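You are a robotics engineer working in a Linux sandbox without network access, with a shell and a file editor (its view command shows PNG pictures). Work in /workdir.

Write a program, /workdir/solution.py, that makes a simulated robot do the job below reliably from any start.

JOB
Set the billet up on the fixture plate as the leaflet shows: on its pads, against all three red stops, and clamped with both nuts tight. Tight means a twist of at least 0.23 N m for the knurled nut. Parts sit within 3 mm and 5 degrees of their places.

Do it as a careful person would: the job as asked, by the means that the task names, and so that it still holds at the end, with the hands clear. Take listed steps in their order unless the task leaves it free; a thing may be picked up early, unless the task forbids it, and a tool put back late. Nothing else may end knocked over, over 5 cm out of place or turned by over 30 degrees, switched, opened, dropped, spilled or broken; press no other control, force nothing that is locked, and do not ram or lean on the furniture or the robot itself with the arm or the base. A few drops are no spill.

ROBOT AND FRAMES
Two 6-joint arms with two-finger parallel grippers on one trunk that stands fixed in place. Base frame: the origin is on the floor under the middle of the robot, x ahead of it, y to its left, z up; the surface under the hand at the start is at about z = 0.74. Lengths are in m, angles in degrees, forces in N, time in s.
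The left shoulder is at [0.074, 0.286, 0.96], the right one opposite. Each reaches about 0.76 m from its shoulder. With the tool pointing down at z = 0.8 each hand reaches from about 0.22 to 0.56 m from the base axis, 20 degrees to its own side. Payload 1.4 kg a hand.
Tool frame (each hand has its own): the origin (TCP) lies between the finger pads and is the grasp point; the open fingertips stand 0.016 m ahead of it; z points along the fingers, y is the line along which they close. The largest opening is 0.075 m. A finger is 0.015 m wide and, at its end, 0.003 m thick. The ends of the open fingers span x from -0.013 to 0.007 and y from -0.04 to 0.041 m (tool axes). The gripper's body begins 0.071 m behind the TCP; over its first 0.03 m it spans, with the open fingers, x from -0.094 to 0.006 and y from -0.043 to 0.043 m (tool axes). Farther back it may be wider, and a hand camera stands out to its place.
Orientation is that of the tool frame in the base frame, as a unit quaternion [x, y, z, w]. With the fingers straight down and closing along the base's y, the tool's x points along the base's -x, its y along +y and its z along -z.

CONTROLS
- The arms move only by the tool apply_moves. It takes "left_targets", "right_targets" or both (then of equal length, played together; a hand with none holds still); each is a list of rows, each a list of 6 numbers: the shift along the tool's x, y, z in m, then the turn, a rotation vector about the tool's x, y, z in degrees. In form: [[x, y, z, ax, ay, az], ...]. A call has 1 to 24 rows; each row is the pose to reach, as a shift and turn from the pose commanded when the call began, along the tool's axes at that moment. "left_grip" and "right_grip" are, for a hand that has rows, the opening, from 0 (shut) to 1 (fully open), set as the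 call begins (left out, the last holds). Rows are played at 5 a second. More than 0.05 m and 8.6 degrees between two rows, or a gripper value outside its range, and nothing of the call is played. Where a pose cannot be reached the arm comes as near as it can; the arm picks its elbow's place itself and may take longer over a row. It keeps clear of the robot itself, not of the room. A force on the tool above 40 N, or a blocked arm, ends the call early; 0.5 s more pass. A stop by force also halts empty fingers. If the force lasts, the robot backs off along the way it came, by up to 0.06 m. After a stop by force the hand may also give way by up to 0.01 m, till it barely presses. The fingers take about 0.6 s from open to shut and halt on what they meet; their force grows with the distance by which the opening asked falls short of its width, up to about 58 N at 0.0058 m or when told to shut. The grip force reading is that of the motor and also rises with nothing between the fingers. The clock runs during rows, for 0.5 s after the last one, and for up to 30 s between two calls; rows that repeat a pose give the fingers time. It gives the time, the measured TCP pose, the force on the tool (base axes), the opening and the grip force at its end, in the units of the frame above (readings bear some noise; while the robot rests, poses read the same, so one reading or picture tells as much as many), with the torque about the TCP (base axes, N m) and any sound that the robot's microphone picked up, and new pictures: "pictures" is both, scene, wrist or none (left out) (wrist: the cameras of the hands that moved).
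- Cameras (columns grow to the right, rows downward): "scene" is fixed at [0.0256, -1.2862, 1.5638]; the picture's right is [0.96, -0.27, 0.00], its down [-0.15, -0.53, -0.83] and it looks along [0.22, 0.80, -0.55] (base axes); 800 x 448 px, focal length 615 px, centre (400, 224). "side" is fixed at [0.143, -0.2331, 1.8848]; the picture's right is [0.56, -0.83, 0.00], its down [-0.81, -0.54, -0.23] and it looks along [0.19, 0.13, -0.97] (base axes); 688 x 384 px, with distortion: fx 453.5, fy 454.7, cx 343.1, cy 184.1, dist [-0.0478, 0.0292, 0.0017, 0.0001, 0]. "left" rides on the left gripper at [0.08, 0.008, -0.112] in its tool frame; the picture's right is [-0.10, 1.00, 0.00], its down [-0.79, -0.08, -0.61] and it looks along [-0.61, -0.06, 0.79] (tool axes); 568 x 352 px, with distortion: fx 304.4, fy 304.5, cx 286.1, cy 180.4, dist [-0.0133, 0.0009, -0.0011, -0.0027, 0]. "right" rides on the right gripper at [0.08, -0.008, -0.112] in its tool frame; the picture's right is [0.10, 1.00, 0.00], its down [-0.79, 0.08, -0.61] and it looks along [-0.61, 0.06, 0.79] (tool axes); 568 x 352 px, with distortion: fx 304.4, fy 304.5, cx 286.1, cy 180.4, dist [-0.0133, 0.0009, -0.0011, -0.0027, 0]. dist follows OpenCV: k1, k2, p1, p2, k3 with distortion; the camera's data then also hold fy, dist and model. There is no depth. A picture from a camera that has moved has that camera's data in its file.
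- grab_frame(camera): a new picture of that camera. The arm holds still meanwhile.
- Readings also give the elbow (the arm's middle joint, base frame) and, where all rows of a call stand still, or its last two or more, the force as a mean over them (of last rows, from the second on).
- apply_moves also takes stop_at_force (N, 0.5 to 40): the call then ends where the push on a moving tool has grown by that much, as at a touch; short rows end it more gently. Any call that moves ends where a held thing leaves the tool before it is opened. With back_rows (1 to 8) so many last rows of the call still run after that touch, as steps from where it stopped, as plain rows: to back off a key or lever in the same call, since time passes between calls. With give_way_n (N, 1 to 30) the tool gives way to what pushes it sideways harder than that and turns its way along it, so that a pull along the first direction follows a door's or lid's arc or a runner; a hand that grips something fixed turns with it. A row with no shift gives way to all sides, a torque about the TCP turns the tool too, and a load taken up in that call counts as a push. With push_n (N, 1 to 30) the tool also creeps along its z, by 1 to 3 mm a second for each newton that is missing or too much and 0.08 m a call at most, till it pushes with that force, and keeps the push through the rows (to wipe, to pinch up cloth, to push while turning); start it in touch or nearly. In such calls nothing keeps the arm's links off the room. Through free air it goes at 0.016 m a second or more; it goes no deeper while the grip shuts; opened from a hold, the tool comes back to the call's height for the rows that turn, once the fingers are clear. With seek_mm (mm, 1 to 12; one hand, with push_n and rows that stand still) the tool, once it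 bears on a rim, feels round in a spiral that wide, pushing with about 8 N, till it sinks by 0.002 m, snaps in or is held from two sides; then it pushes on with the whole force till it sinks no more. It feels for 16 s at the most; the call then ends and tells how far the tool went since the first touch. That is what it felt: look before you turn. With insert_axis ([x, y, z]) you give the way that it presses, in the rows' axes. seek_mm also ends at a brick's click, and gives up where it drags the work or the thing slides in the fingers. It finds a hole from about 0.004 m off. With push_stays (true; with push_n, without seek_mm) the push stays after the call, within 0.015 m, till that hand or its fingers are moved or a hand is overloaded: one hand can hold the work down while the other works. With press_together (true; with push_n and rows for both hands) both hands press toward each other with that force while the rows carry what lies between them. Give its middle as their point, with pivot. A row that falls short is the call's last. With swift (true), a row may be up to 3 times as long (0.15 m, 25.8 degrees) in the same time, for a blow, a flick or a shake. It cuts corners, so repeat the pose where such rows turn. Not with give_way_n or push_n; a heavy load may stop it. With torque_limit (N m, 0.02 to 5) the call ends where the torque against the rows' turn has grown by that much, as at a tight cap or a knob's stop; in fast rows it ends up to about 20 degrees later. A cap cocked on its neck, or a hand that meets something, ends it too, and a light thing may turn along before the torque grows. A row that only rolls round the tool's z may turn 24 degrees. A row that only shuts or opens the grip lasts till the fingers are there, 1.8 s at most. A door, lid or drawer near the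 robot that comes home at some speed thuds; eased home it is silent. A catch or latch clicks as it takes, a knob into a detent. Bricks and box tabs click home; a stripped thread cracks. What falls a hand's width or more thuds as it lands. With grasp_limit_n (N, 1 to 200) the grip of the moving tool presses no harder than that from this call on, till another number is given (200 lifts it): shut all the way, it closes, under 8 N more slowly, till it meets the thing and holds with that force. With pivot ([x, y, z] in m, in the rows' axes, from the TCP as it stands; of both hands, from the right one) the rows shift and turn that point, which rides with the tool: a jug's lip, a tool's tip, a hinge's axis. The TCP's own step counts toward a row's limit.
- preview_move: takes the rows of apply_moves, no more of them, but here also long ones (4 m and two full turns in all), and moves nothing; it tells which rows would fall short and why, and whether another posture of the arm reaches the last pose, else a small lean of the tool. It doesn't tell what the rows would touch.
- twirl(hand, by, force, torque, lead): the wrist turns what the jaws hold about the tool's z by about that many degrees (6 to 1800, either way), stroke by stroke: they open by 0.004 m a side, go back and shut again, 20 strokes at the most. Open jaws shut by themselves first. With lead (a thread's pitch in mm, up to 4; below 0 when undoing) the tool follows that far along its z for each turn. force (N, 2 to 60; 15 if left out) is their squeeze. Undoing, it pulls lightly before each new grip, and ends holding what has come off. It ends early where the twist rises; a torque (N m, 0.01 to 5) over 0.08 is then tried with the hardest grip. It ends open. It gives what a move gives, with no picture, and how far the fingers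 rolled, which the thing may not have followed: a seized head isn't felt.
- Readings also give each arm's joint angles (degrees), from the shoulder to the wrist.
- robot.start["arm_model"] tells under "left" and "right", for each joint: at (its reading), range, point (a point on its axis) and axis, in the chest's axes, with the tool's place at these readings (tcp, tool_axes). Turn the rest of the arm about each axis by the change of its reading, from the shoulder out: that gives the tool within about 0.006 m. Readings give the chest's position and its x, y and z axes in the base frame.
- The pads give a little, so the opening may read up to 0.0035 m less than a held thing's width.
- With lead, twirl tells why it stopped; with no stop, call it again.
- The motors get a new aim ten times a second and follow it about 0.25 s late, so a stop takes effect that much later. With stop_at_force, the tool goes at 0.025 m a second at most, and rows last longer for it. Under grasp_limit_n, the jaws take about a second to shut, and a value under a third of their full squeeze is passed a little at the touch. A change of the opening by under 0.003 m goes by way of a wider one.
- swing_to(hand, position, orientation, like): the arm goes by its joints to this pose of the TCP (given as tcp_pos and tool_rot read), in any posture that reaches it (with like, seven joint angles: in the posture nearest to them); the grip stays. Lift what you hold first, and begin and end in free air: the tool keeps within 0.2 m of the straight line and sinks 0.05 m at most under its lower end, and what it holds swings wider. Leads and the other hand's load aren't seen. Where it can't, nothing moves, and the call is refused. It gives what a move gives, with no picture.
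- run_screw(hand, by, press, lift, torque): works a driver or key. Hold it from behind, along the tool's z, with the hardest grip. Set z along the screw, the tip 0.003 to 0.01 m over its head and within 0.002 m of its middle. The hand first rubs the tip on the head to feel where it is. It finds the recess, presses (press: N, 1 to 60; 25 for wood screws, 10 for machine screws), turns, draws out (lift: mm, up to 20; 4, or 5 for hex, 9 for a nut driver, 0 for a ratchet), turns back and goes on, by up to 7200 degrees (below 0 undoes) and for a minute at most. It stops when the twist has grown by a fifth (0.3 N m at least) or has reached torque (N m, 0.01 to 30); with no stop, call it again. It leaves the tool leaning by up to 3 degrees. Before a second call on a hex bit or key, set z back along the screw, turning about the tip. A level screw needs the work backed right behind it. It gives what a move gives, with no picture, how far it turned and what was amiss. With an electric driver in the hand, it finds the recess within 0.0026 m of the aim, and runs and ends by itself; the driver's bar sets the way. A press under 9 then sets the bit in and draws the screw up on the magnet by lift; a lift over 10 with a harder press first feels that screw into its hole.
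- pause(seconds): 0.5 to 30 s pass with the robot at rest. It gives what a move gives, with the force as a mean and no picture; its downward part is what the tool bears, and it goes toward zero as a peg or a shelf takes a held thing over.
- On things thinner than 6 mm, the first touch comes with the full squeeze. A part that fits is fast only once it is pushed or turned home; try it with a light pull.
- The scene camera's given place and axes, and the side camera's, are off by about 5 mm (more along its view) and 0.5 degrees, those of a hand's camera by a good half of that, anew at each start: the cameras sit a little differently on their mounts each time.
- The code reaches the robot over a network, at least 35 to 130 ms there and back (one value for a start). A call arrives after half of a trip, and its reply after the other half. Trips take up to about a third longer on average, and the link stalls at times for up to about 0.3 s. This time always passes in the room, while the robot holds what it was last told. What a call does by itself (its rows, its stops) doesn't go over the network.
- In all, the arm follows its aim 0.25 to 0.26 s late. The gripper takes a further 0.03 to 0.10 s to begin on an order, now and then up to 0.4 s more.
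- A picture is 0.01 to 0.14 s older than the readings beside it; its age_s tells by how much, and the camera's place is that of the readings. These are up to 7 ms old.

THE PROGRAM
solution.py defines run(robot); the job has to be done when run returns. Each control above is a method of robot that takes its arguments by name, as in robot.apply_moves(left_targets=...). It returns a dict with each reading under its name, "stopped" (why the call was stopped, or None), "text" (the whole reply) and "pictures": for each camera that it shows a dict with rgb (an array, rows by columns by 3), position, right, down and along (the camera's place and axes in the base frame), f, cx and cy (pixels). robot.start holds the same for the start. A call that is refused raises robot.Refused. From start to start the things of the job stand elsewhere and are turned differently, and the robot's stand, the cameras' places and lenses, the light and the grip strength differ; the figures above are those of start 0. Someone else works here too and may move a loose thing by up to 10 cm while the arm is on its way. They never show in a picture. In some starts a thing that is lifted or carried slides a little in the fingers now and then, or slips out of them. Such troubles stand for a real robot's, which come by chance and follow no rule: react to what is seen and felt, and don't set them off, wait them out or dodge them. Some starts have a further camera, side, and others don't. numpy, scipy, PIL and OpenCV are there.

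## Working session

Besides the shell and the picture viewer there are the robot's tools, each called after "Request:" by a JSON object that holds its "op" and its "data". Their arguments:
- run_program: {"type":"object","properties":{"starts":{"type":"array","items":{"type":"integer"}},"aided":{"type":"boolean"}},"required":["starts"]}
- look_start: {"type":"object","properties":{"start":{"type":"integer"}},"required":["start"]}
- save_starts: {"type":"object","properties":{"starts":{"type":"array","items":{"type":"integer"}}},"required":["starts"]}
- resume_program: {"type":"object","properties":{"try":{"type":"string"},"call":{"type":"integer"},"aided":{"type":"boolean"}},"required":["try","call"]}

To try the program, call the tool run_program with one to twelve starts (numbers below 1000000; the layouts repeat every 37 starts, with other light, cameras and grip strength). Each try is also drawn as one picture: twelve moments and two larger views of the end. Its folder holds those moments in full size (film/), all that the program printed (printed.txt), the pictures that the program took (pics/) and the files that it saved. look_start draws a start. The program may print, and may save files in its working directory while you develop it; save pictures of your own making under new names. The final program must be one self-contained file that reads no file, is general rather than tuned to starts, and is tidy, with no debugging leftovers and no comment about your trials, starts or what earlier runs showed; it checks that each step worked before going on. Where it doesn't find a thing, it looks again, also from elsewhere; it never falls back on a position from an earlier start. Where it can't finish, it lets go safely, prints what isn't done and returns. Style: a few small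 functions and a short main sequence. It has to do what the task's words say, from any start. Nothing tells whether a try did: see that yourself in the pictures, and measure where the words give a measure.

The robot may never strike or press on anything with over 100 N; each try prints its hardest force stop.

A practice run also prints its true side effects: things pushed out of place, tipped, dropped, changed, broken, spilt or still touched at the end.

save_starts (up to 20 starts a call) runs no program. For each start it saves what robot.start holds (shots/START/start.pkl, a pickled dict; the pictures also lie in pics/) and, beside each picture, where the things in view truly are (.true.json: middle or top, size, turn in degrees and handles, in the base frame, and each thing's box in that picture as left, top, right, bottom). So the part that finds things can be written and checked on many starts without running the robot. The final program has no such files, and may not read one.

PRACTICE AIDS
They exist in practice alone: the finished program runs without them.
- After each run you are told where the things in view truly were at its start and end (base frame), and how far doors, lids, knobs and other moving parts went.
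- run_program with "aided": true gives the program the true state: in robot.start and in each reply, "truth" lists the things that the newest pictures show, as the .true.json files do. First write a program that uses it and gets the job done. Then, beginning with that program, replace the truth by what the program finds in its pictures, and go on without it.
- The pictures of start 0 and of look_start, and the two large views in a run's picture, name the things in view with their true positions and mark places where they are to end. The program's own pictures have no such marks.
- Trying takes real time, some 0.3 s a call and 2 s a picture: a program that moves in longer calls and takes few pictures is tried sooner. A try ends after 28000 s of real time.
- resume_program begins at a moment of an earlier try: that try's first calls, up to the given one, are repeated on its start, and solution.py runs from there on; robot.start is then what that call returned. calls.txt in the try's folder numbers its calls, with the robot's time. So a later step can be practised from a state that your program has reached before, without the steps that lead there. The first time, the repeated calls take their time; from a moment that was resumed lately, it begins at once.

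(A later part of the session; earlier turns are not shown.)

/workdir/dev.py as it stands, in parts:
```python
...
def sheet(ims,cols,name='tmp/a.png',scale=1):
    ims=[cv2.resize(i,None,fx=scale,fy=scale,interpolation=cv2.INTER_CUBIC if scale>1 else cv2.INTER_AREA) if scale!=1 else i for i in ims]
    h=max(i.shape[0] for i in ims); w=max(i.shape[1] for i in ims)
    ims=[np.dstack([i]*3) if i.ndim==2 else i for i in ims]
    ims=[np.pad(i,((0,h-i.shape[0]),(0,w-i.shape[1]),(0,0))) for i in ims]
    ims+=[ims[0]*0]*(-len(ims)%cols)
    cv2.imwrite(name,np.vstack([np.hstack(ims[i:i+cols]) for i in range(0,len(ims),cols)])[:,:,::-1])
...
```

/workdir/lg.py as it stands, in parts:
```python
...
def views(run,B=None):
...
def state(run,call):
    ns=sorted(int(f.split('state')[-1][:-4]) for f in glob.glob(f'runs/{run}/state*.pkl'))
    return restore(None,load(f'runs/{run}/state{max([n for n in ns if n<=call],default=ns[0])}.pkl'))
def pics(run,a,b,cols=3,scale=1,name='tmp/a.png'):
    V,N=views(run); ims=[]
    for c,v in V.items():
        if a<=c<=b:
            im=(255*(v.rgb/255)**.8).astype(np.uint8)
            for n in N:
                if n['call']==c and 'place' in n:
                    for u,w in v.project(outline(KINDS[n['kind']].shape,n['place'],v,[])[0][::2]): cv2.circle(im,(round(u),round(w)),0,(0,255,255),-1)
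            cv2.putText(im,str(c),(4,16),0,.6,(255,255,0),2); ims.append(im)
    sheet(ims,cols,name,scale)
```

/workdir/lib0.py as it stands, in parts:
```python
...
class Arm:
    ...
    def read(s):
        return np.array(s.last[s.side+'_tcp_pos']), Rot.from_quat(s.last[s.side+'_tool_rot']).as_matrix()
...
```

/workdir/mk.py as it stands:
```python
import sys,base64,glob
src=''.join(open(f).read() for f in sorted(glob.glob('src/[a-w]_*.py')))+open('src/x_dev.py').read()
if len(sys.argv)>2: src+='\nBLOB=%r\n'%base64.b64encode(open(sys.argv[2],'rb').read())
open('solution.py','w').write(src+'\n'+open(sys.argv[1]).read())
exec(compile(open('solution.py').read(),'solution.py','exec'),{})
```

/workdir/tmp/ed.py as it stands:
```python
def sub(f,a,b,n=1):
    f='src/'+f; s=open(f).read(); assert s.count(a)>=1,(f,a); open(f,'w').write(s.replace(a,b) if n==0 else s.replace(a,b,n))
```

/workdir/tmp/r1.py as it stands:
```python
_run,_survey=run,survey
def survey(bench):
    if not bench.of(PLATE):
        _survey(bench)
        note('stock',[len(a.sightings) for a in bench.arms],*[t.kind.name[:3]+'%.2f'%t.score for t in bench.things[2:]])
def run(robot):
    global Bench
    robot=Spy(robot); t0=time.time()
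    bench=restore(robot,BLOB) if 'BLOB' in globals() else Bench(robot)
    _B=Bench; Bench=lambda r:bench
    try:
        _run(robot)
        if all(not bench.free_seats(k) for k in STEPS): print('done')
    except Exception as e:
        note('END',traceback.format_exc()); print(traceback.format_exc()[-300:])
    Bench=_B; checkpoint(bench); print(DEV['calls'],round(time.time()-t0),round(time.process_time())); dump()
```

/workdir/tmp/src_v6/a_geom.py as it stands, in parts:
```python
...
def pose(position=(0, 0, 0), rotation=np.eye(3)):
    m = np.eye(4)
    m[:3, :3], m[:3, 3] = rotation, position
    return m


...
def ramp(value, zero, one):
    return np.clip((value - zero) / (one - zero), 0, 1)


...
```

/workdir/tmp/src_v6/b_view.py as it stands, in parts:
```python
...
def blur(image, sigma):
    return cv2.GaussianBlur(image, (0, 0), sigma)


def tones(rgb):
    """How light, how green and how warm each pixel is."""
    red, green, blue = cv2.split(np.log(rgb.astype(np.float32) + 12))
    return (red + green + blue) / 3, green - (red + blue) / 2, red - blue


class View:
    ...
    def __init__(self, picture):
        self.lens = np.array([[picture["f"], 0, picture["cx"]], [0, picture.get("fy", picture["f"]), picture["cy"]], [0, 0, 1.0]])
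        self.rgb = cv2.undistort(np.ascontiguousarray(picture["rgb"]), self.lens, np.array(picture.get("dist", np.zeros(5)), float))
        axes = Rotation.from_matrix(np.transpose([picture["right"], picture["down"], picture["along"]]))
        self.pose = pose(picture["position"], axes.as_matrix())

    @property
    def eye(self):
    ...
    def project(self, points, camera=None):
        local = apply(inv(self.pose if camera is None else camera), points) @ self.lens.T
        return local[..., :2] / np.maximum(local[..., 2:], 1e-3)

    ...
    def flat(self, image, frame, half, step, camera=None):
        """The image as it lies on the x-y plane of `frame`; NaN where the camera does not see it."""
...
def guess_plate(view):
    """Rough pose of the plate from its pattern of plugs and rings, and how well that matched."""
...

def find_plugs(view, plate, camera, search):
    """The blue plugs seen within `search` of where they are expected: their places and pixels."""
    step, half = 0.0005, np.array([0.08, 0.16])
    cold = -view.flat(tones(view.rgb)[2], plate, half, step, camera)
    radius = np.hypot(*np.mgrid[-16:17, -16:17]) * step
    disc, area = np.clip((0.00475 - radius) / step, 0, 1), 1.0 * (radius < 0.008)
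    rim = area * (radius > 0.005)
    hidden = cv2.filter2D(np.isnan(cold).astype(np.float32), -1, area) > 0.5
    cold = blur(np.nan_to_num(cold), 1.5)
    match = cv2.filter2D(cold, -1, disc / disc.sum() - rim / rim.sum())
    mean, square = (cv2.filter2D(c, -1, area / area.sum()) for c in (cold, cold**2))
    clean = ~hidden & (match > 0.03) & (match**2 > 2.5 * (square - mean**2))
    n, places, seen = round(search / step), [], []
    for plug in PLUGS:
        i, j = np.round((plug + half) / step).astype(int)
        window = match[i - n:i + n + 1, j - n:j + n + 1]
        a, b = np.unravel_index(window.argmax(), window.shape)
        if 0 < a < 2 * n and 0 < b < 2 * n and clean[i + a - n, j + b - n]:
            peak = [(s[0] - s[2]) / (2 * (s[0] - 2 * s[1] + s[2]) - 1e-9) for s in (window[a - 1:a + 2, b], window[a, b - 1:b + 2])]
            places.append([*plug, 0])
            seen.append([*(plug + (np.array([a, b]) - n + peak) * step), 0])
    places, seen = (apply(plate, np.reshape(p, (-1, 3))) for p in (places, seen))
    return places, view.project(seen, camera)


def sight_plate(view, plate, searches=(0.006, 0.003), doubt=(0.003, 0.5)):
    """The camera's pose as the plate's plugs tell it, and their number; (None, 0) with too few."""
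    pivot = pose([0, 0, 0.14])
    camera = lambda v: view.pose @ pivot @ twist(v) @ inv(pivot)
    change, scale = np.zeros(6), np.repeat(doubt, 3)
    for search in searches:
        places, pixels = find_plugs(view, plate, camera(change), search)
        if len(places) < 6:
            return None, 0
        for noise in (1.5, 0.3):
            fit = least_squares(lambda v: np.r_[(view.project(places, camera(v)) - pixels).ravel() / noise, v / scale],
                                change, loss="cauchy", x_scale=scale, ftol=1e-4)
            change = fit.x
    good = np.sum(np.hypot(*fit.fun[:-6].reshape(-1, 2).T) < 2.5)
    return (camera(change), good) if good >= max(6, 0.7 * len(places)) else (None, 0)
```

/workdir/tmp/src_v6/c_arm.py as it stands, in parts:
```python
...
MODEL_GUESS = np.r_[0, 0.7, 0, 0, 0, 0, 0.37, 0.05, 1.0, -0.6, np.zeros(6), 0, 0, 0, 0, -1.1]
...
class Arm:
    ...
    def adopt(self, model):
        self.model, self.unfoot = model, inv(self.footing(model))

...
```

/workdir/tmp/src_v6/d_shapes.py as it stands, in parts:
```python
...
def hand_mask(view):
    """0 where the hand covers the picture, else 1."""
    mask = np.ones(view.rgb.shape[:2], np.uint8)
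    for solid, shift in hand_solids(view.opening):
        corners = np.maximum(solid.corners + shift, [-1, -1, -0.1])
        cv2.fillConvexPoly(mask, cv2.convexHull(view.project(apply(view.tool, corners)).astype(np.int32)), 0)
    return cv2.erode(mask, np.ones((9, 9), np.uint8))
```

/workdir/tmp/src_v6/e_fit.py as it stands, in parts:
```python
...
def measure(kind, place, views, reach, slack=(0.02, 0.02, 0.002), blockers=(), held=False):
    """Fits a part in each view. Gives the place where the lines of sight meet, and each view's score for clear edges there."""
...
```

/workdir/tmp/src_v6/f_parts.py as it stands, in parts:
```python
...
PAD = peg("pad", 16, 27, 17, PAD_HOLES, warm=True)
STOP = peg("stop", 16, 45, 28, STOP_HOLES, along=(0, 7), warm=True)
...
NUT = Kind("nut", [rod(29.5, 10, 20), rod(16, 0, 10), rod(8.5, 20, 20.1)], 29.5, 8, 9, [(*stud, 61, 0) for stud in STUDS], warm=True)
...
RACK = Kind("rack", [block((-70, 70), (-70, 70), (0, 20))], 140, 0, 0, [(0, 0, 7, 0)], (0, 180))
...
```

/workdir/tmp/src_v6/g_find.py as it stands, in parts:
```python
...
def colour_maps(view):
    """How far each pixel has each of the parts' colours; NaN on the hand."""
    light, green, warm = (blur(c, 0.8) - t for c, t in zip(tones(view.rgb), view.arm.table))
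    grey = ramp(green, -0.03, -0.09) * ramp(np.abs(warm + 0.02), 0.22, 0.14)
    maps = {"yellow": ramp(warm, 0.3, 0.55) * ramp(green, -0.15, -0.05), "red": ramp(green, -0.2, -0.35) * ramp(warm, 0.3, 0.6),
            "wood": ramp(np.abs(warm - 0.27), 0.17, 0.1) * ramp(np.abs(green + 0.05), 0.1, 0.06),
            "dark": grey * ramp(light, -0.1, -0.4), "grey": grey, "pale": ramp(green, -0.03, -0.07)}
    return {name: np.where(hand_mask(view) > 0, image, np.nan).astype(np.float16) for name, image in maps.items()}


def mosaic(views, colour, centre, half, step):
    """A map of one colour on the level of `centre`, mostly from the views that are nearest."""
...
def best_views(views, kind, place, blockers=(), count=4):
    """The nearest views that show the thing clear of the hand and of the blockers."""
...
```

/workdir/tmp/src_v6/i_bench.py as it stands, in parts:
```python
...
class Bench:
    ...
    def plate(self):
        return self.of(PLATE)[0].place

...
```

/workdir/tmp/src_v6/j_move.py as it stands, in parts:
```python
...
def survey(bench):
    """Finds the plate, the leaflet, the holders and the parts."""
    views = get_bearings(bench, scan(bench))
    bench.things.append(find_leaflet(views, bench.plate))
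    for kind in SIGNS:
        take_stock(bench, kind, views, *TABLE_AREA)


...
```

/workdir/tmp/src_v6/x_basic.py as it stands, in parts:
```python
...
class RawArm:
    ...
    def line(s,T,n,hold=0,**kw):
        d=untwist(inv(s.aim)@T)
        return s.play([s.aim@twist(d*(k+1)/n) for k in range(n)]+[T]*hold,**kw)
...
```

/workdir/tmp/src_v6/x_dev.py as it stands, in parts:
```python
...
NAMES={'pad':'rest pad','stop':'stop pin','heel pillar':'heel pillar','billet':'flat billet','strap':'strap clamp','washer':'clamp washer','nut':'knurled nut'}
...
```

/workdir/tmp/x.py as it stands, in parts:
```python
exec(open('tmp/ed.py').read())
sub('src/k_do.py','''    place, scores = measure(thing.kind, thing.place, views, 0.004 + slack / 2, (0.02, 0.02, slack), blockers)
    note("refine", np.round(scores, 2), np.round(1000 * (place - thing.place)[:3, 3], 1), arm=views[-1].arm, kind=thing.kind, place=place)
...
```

View /workdir/tmp/b.png

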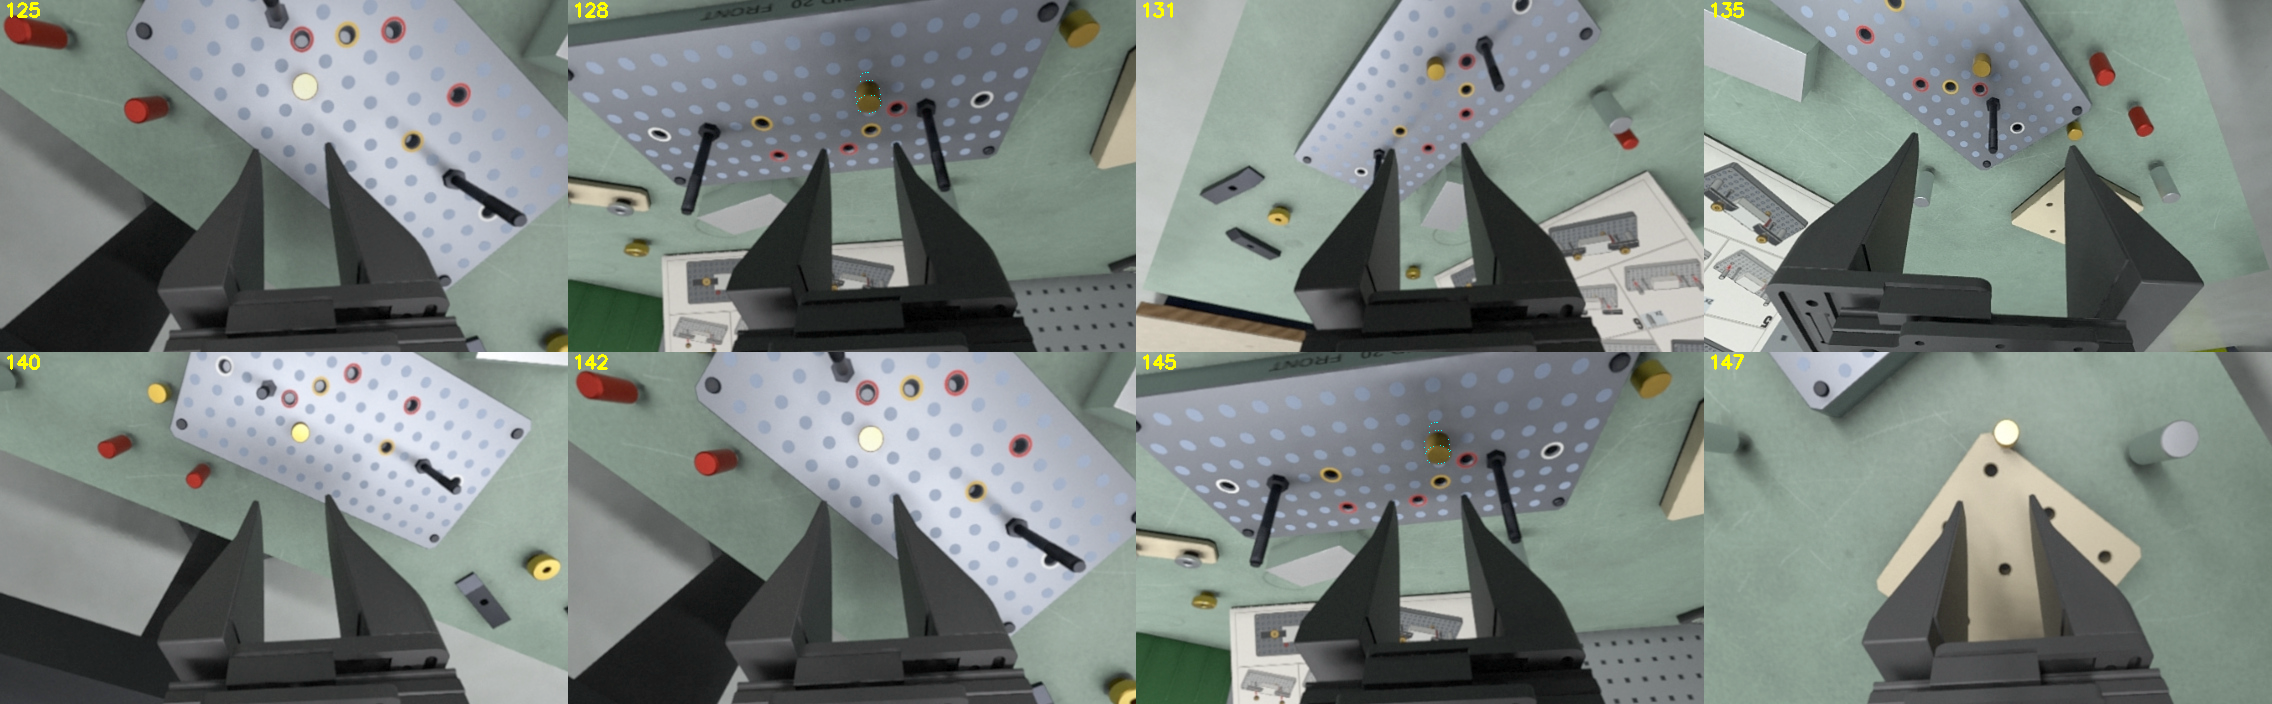

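```bash
cd /workdir && sed -i "s#sub('src/k_do.py'#sub('k_do.py'#" tmp/x.py && python - < tmp/x.py && cat > tmp/x2.py <<'E'
exec(open('lg.py').read())
for run in ('042_start2007','042_start2008','042_start2004'):
    B=state(run,95); V,N=views(run,B)
    print(run,[np.round(a.model*np.r_[[1]*10,[1000]*3,1,1,1,[1000]*3,1,1],1) for a in B.arms],sep='\n')
    T={}
    for c,v in V.items():
        if c<95:
            for t in v.truth or []: T[(t['name'],tuple(np.round(t['centre'],2)))]=t
    for side in ('right','left'):
        E=[]
        for t in T.values():
            k=[k for k in (PAD,STOP,NUT) if NAMES[k.name]==t['name']]
            if not k: continue
            k=k[0]; P=pose(np.array(t['centre'])-[0,0,k.height/2])
            es=[]
            for v in best_views([v for c,v in V.items() if v.side==side and c<95],k,P,(),5):
                pl,s=measure(k,P,[v],0.012,(0.02,0.02,0.02))
                if s[0]>0.9: es.append(round(1000*np.linalg.norm((pl-P)[:3,3]),1))
            print(side,k.name,t['centre'][:2],es)
E
python - < tmp/x2.py | cut -c1-200
```

```text
042_start2007
[array([-0.4,  0.5,  0.2,  2.6, -0.3,  1.2,  0.4,  0.1,  1.2, -0.5, -3. ,  3.1,  1.4,  0. ,  0.1, -0.1,  5.1, -1.5, -1.8, -0. , -1. ]), array([-0.1,  1. , -0. , -0.6,  0.8, -0.2,  0.3,  0. ,  1.1, -0.
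right pad [0.49, 0.356] [1.7, 0.2, 1.2]
right pad [0.344, 0.285] [8.7, 8.3, 6.9]
right pad [0.292, 0.103] [3.4, 3.8, 3.8, 3.3, 3.6]
right stop [0.509, 0.031] [4.7, 4.1, 4.7, 3.4, 3.8]
right stop [0.296, -0.005] [4.6, 4.2, 4.5, 4.8, 4.3]
right stop [0.59, 0.065] [4.1, 2.7, 2.6, 4.0, 2.7]
right nut [0.388, -0.281] [5.5, 5.7, 5.2, 4.8, 5.4]
right nut [0.515, -0.366] [7.2, 6.7, 6.1, 5.0, 6.2]
left pad [0.49, 0.356] [2.4, 3.1, 2.6, 2.5, 1.7]
left pad [0.344, 0.285] [6.1, 6.6, 8.5]
left pad [0.292, 0.103] [2.9, 2.7, 4.4, 3.4, 4.1]
left stop [0.509, 0.031] [2.8, 4.8, 4.0, 3.4, 2.6]
left stop [0.296, -0.005] [4.6, 4.8, 4.2, 5.6, 4.4]
left stop [0.59, 0.065] [5.7, 4.0, 5.6, 3.7, 2.3]
left nut [0.388, -0.281] [5.8, 6.8, 5.5, 7.7, 4.0]
left nut [0.515, -0.366] [5.3, 6.8, 7.3, 7.4, 4.0]
042_start2008
[array([-0.1,  0.9, -0.2,  0.7, -1.6,  2.9,  0.4,  0. ,  1. , -0.6, -0.5,  0.7,  0.8, -0.2,  0.3,  0.1, -7. , -3.4,  0.5, -0.2, -1. ]), array([ 1. ,  0. ,  0.1,  4.4,  2.5, -0.2,  0.4,  0.1,  1.1, -0.
right pad [0.333, 0.368] [7.2, 6.2, 5.4, 6.9]
right pad [0.294, 0.118] [9.7, 8.8, 9.1, 7.7, 6.9]
right pad [0.338, 0.241] [12.4, 9.8, 9.4, 8.6, 8.0]
right stop [0.286, 0.245] [9.3, 10.8, 7.7, 8.5, 9.3]
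right stop [0.282, 0.337] [8.7, 10.3, 7.1, 7.3, 8.5]
right stop [0.579, 0.088] [10.8, 10.7, 7.1, 10.6, 9.1]
right nut [0.552, -0.286] [8.2, 6.6, 7.1, 5.5, 6.4]
right nut [0.488, -0.383] [8.1, 7.7, 7.3, 6.6, 8.3]
left pad [0.333, 0.368] [10.0, 11.3, 12.5, 8.7]
left pad [0.294, 0.118] [10.2, 10.5, 9.5]
left pad [0.338, 0.241] [11.2, 11.8, 10.8, 11.0]
left stop [0.286, 0.245] [11.9, 11.4, 11.3]
left stop [0.282, 0.337] [11.8, 12.8, 9.7]
left stop [0.579, 0.088] [8.5, 7.5, 7.8, 6.1, 6.7]
left nut [0.552, -0.286] [6.2, 6.8, 6.9, 4.9, 5.8]
left nut [0.488, -0.383] [6.7, 5.3, 2.9]
042_start2004
[array([ 1. ,  0.4,  0.2, -2.5,  1.3,  1.9,  0.3,  0.1,  1.1, -0.5,  0.8,  0.9,  5.8, -0.3, -0. , -0.1, -7. , -1.3,  2. ,  0.2, -0.8]), array([-0.2,  0.9,  0.3,  2. , -1.1, -0.2,  0.4,  0.1,  1.2, -0.
right pad [0.461, 0.247] [6.0, 3.1, 6.8, 2.3]
right pad [0.186, 0.227] [2.5, 3.2, 1.9, 2.3, 1.5]
right pad [0.184, 0.112] [2.3, 2.3, 2.5, 1.5, 1.0]
right stop [0.51, 0.333] [6.8, 3.9, 3.4, 3.7]
right stop [0.446, 0.183] [5.4, 4.4, 3.4, 4.8, 2.5]
right stop [0.351, 0.111] [2.4, 2.7, 2.4, 3.1]
right nut [0.45, -0.074] [3.1, 2.9, 2.4, 2.7, 2.6]
right nut [0.355, -0.409] [4.4, 3.6, 3.8, 2.7, 3.4]
left pad [0.461, 0.247] [4.6, 3.7, 2.9, 3.4, 4.7]
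left pad [0.186, 0.227] []
left pad [0.184, 0.112] [1.2, 2.5, 2.8]
left stop [0.51, 0.333] [4.8, 5.2, 3.7, 4.0, 2.4]
left stop [0.446, 0.183] [3.8, 2.2, 3.0, 3.7, 4.9]
left stop [0.351, 0.111] [2.5, 2.6, 1.9, 1.6, 2.5]
left nut [0.45, -0.074] [3.2, 2.4, 1.9, 1.7, 3.1]
left nut [0.355, -0.409] [1.3, 1.5, 1.9]
```

View /workdir/tmp/b.png

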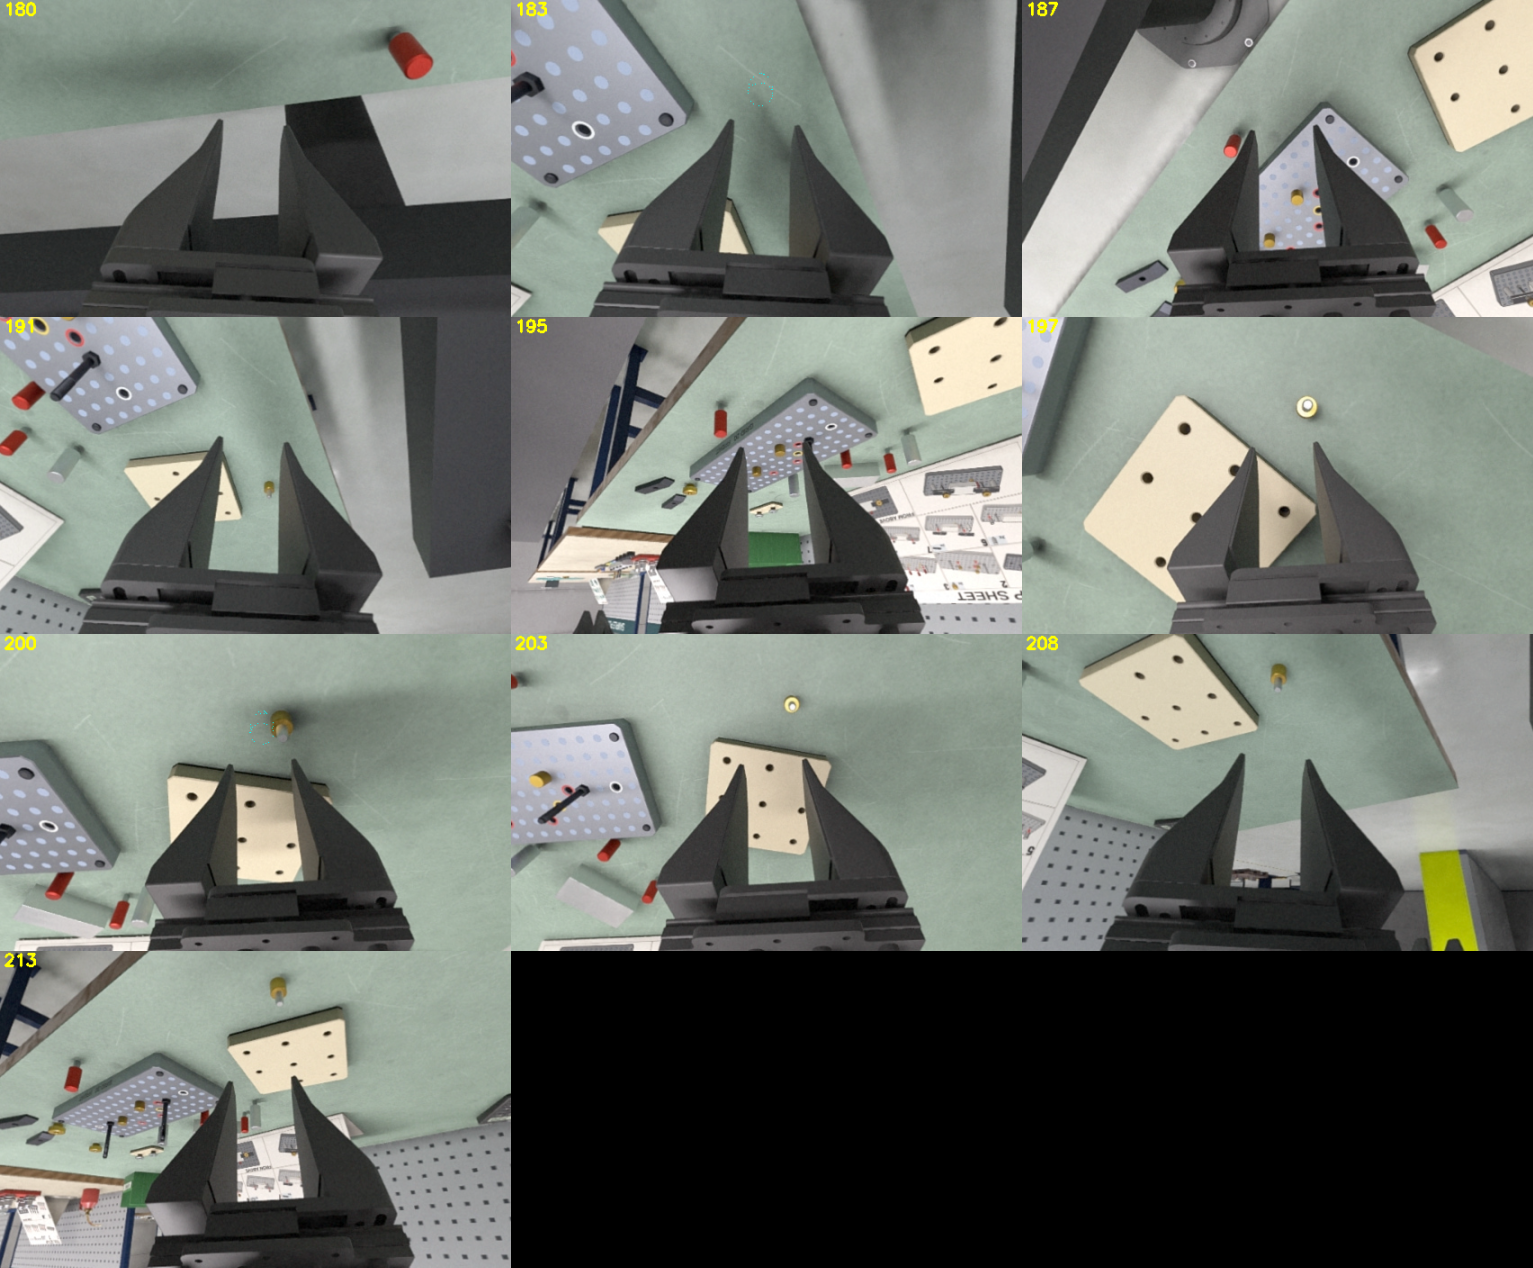

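```bash
cd /workdir && cat > tmp/x.py <<'E'
exec(open('lg.py').read())
for run in ('042_start2005','042_start2008','042_start2010','042_start2006'):
    V,N=views(run)
    for side in('right','left'):
        print(run,side,np.percentile([np.mean(v.rgb[:200,:,2]>250) for v in V.values() if v.side==side],[10,50,90,100]))
src=open('src/b_view.py').read()
a=src.index('def find_plugs'); b=src.index('def sight_plate')
code=src[a:b].replace("cold = -view.flat(tones(view.rgb)[2], plate, half, step, camera)","cold = view.flat(W*tones(view.rgb)[0]-tones(view.rgb)[2], plate, half, step, camera)")
exec(code)
L=[(c,v,guess_plate(v)) for c,v in V.items() if v.side=='left' and c>80]
for W in (0.8,1.2,2):
    print(W,[sight_plate(v,g[1],(0.008,0.006,0.003),(0.03,6))[1] for c,v,g in L])
W=1.2
ims=[]
for c,v,g in L[:10]:
    im=v.rgb.copy()
    pl,px=find_plugs(v,g[1],v.pose,0.008)
    for (u,w),(a,b) in zip(px,v.project(pl)): cv2.line(im,(round(u),round(w)),(round(a),round(b)),(255,0,0),1); cv2.circle(im,(round(u),round(w)),1,(0,0,255),-1)
    ims.append(im[:200])
sheet(ims,2,'tmp/a.png',1.4)
E
python - < tmp/x.py
```

```text
042_start2005 right [0.   0.   0.05 0.11]
042_start2005 left [0.   0.   0.   0.02]
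042_start2008 right [0.   0.   0.   0.04]
042_start2008 left [0.   0.   0.02 0.13]
042_start2010 right [0.   0.   0.   0.06]
042_start2010 left [0.   0.   0.   0.01]
042_start2006 right [0.   0.   0.03 0.09]
042_start2006 left [0.18 0.47 0.71 0.78]
0.8 [26, 0, 14, 0, 16, 0, 13, 45, 0, 11, 0, 0, 0, 34, 17, 26, 12, 0, 13, 0, 0]
1.2 [45, 0, 16, 0, 28, 0, 36, 51, 0, 21, 0, 0, 0, 32, 20, 22, 0, 0, 15, 0, 14]
2 [56, 0, 20, 0, 51, 0, 57, 49, 0, 32, 0, 11, 0, 31, 28, 11, 0, 0, 20, 0, 21]
```

View /workdir/tmp/a.png

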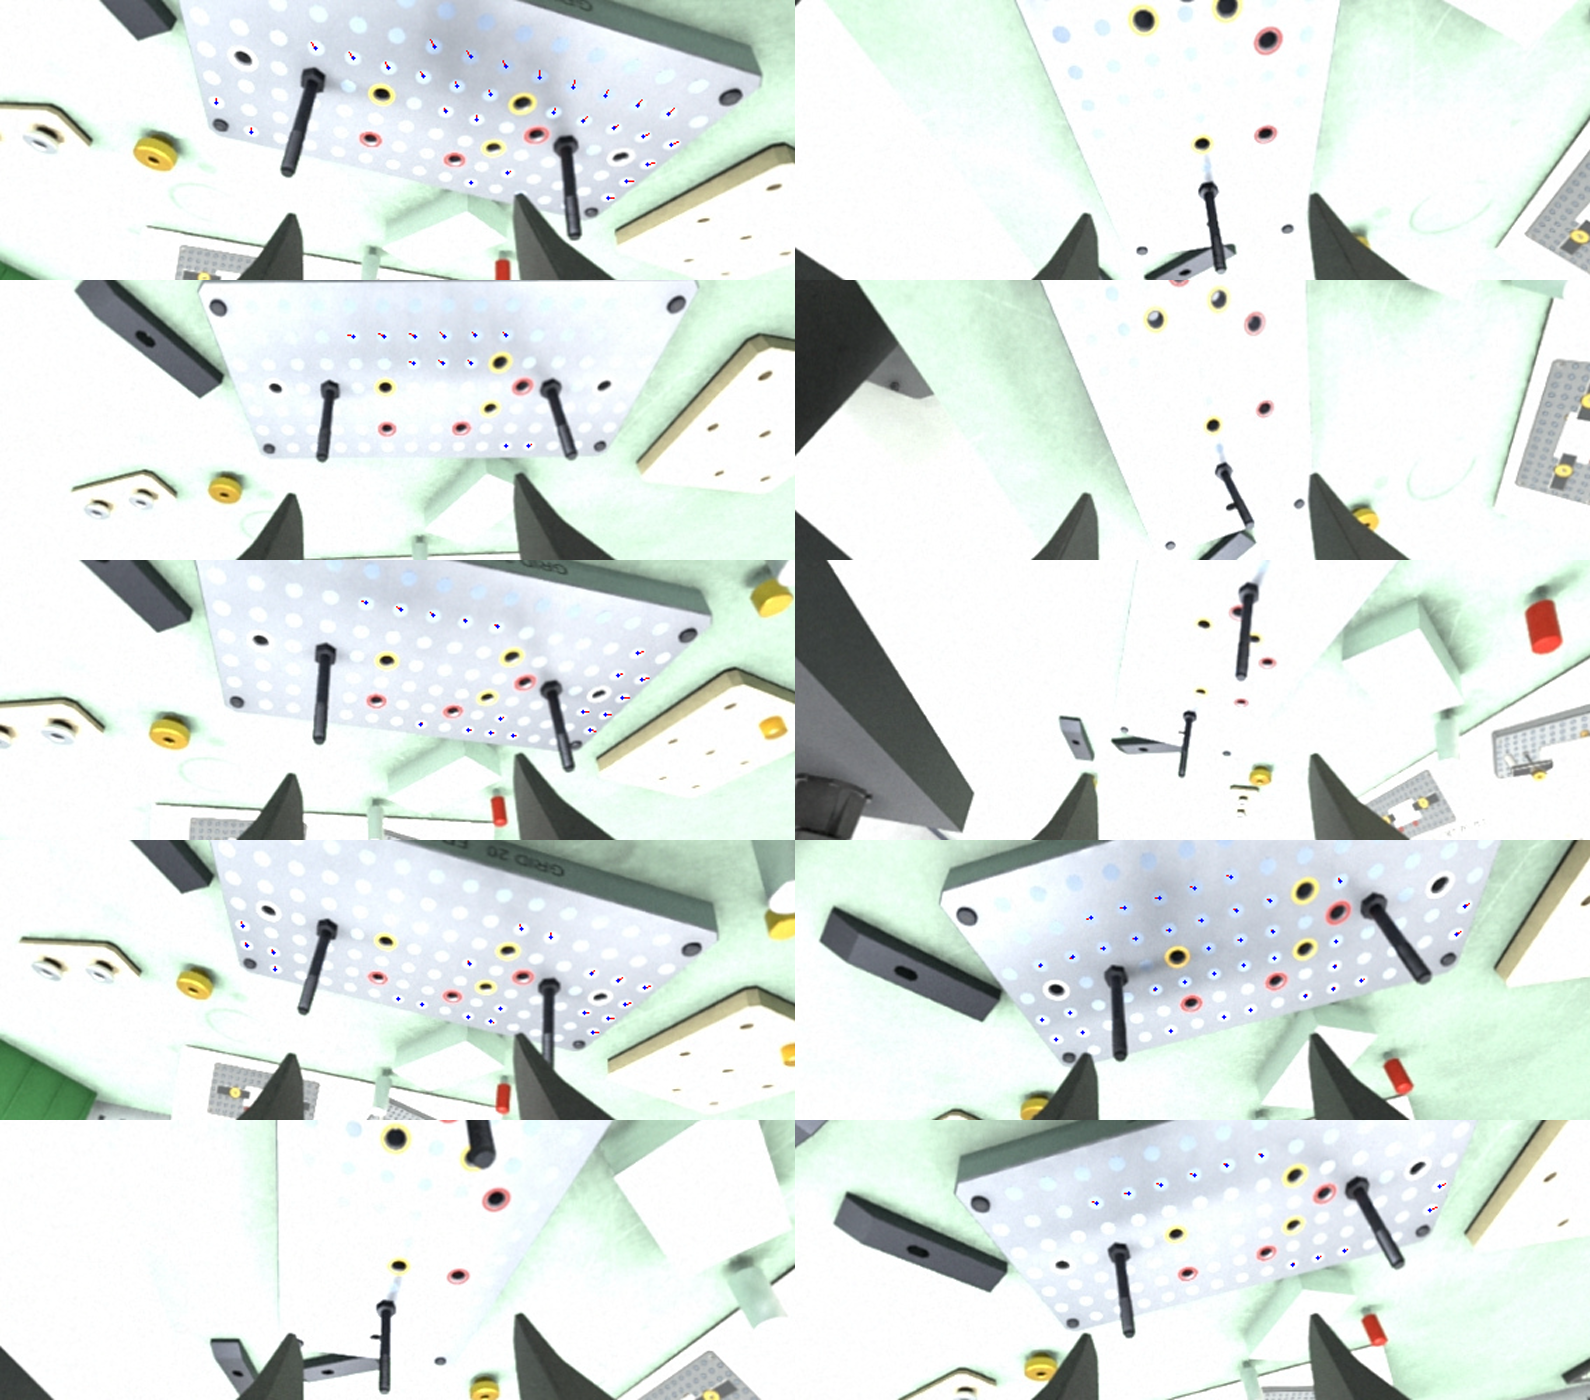

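```bash
cd /workdir && cat > tmp/x.py <<'E'
exec(open('tmp/ed.py').read())
sub('b_view.py','''    cold = -view.flat(tones(view.rgb)[2], plate, half, step, camera)
''','''    light, _, warm = tones(view.rgb)
    glare = ramp(np.mean(view.rgb[:200, :, 2] > 250), 0.15, 0.4)  # where blue is burnt out, the plugs still look lighter
    cold = view.flat(np.float32(2 * glare) * light - warm, plate, half, step, camera)
''')
E
python - < tmp/x.py; cat > tmp/glare.py <<'E'
exec(open('lg.py').read())
run='042_start2006'
B=state(run,129)
for a in B.arms: a.adopt(MODEL_GUESS)
V,N=views(run,B)
groups=[[v for c,v in V.items() if a<=c<=b] for a,b in ((64,78),(80,94),(96,109),(111,129))]
def circle_plate(arm,centre,seed): print('circle',arm.side,seed); return groups.pop(0)
def scan(b): return [v for c,v in V.items() if c<64]
_g=get_bearings
def get_bearings(b,vs):
    global ALL
    ALL=_g(b,vs); return ALL
survey(B)
print([len(a.sightings) for a in B.arms],[a.table for a in B.arms],B.plate[:3,3]*1000)
for a in B.arms: print(np.round(a.model*np.r_[[1]*10,[1000]*3,1,1,1,[1000]*3,1,1],1))
T={}
for v in V.values():
    for t in v.truth or []: T[(t['name'],tuple(np.round(t['centre'],2)))]=t
for t in B.things[2:]:
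    d=[(np.linalg.norm(np.array(u['centre'])-t.centre)) for u in T.values() if u['name']==NAMES.get(t.kind.name,'locator rack' if t.kind is RACK else t.kind.name)]
    print(t.kind.name,round(t.score,2),np.round(1000*t.centre),round(t.place[2,2],1),round(1000*min(d,default=9)))
ims=[cv2.cvtColor(np.uint8(255*np.clip(mosaic(ALL,c,np.r_[.51,-.06,z],(.39,.66),.002),0,1)),cv2.COLOR_GRAY2RGB) for c,z in (('grey',.77),('wood',.76),('pale',.74),('yellow',.76))]
sheet(ims,2,'tmp/a.png',1)
E
python - < tmp/glare.py
```

```text
circle right 2
circle left 2
[14, 4] [array([ 5.23,  0.12, -0.07], dtype=float32), array([ 5.44,  0.11, -0.03], dtype=float32)] [421.89 -43.4  765.  ]
[-0.1  0.8  0.1 -1.4 -2.7 -0.6  0.4  0.1  1.1 -0.6  3.7 -1.3 -5.6 -0.4  0.2  0.1 -0.2  0.1  0.  -0.2 -1.4]
[ 0.1  0.6 -0.1  0.1 -0.3  4.   0.4  0.   1.  -0.6  1.8 -1.2  0.7  0.  -0.2  0.1  0.2 -0.1  0.8 -0.  -1.1]
leaflet 0.65 [710. -89. 880.] 1.0 9000
washer stand 1.04 [ 572. -357.  743.] 1.0 13
billet 1.18 [570.   5. 755.] 1.0 8
strap 1.64 [ 397. -243.  746.] 1.0 8
strap 1.58 [ 310. -275.  746.] 1.0 7
nut 1.78 [ 328. -397.  750.] 1.0 8
nut 1.48 [ 553. -245.  750.] 1.0 9
stop 1.32 [474. 356. 763.] 1.0 3
stop 1.09 [348. 196. 763.] 1.0 5
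stop 0.99 [608.  83. 763.] 1.0 8
pad 1.31 [364. 379. 754.] 1.0 3
pad 0.96 [331. 127. 754.] 1.0 5
pad 0.95 [428. 241. 754.] 1.0 9
washer 1.23 [ 578. -383.  761.] 1.0 9
washer 1.07 [ 561. -329.  761.] 1.0 10
heel pillar 0.97 [295.  83. 769.] 1.0 5
heel pillar 0.55 [661. -47. 769.] 1.0 10
```

View /workdir/tmp/a.png

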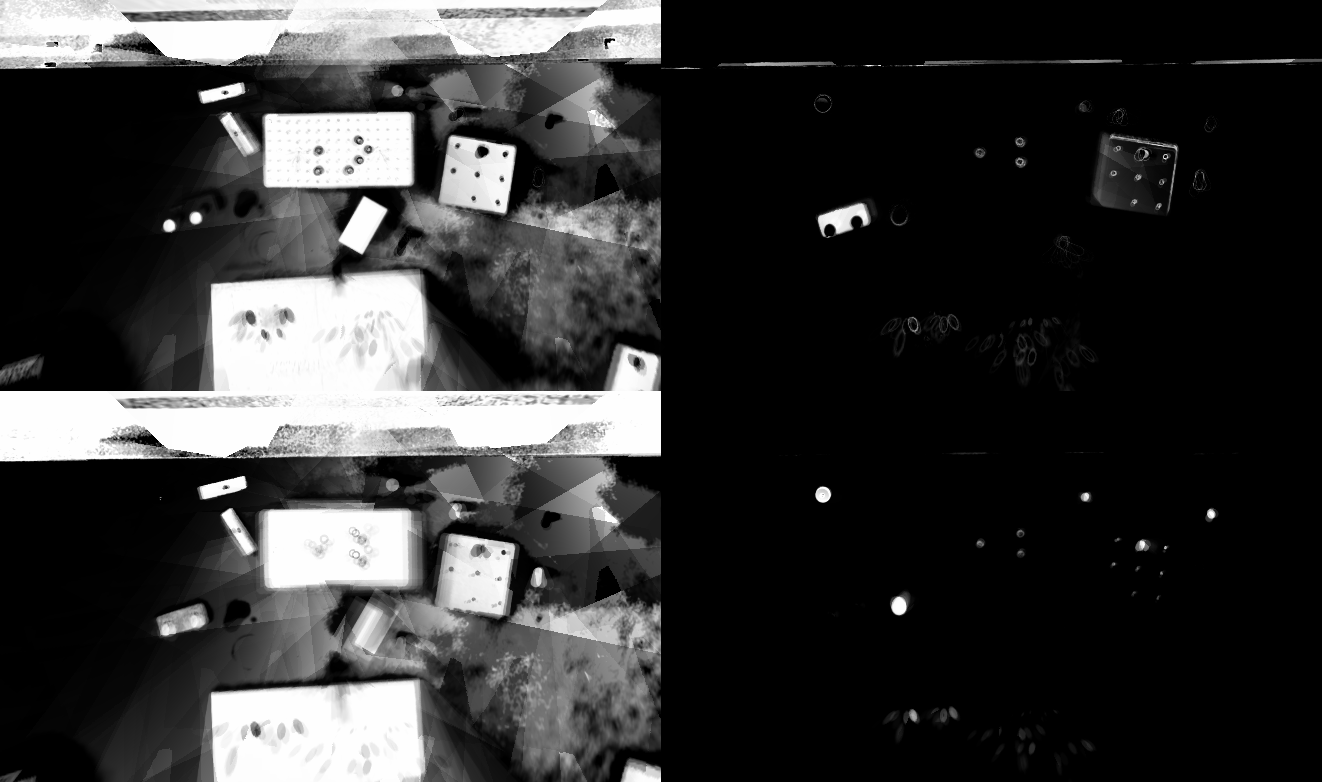

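```bash
cd /workdir && cat > tmp/x.py <<'E'
exec(open('tmp/ed.py').read())
sub('b_view.py','''    glare = ramp(np.mean(view.rgb[:200, :, 2] > 250), 0.15, 0.4)  # where blue is burnt out, the plugs still look lighter
    cold = view.flat(np.float32(2 * glare) * light - warm, plate, half, step, camera)
''','''    cold = view.flat(2 * light - warm if view.overexposed else -warm, plate, half, step, camera)  # burnt out, they still look lighter
''')
sub('b_view.py','''        self.pose = pose(picture["position"], axes.as_matrix())
''','''        self.pose = pose(picture["position"], axes.as_matrix())
        self.overexposed = np.mean(self.rgb[:200, :, 2] > 250) > 0.18
''')
sub('g_find.py','''    """How far each pixel has each of the parts' colours; NaN on the hand."""
    light, green, warm = (blur(c, 0.8) - t for c, t in zip(tones(view.rgb), view.arm.table))
''','''    """How far each pixel has each of the parts' colours; NaN on the hand and where the picture is burnt out."""
    light, green, warm = (blur(c, 0.8) - t for c, t in zip(tones(view.rgb), view.arm.table))
    known = (hand_mask(view) > 0) & ~(view.overexposed & (light + view.arm.table[0] > 5.5))
''')
sub('g_find.py','np.where(hand_mask(view) > 0, image, np.nan)','np.where(known, image, np.nan)')
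E
python - < tmp/x.py; python - < tmp/glare.py
```

```text
circle right 2
circle left 2
[14, 4] [array([ 5.23,  0.12, -0.07], dtype=float32), array([ 5.44,  0.11, -0.03], dtype=float32)] [421.89 -43.4  765.  ]
[-0.1  0.8  0.1 -1.4 -2.7 -0.6  0.4  0.1  1.1 -0.6  3.7 -1.3 -5.6 -0.4  0.2  0.1 -0.2  0.1  0.  -0.2 -1.4]
[ 0.1  0.6 -0.1  0.1 -0.3  4.   0.4  0.   1.  -0.6  1.8 -1.2  0.7  0.  -0.2  0.1  0.2 -0.1  0.8 -0.  -1.1]
leaflet 0.8 [710. -89. 880.] 1.0 9000
rack 0.97 [473. 234. 750.] 1.0 5
washer stand 1.1 [ 572. -357.  743.] 1.0 13
billet 1.29 [570.   5. 755.] 1.0 8
strap 1.64 [ 397. -243.  746.] 1.0 8
strap 1.58 [ 310. -275.  746.] 1.0 7
nut 1.78 [ 328. -397.  750.] 1.0 8
nut 1.47 [ 553. -245.  750.] 1.0 9
stop 1.24 [474. 356. 763.] 1.0 3
stop 1.04 [348. 196. 763.] 1.0 5
stop 0.75 [608.  83. 763.] 1.0 8
pad 1.29 [364. 379. 754.] 1.0 3
pad 1.01 [418. 244. 774.] 1.0 16
pad 0.97 [331. 127. 754.] 1.0 5
washer 1.29 [ 578. -383.  761.] 1.0 9
washer 1.18 [ 561. -329.  761.] 1.0 10
heel pillar 0.97 [295.  83. 769.] 1.0 5
heel pillar 0.55 [661. -47. 769.] 1.0 10
```

View /workdir/tmp/a.png

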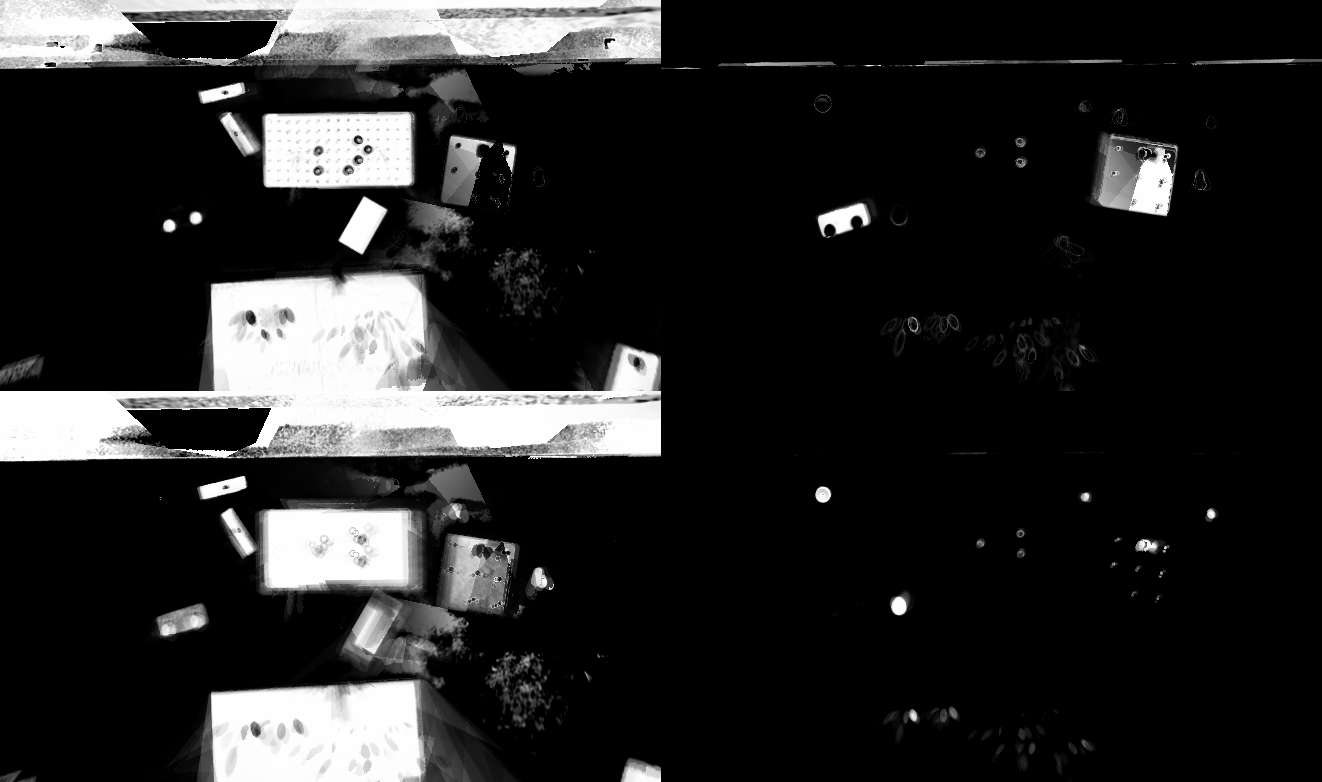

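```bash
cd /workdir && python mk.py tmp/r1.py
```

```text
(no output)
```

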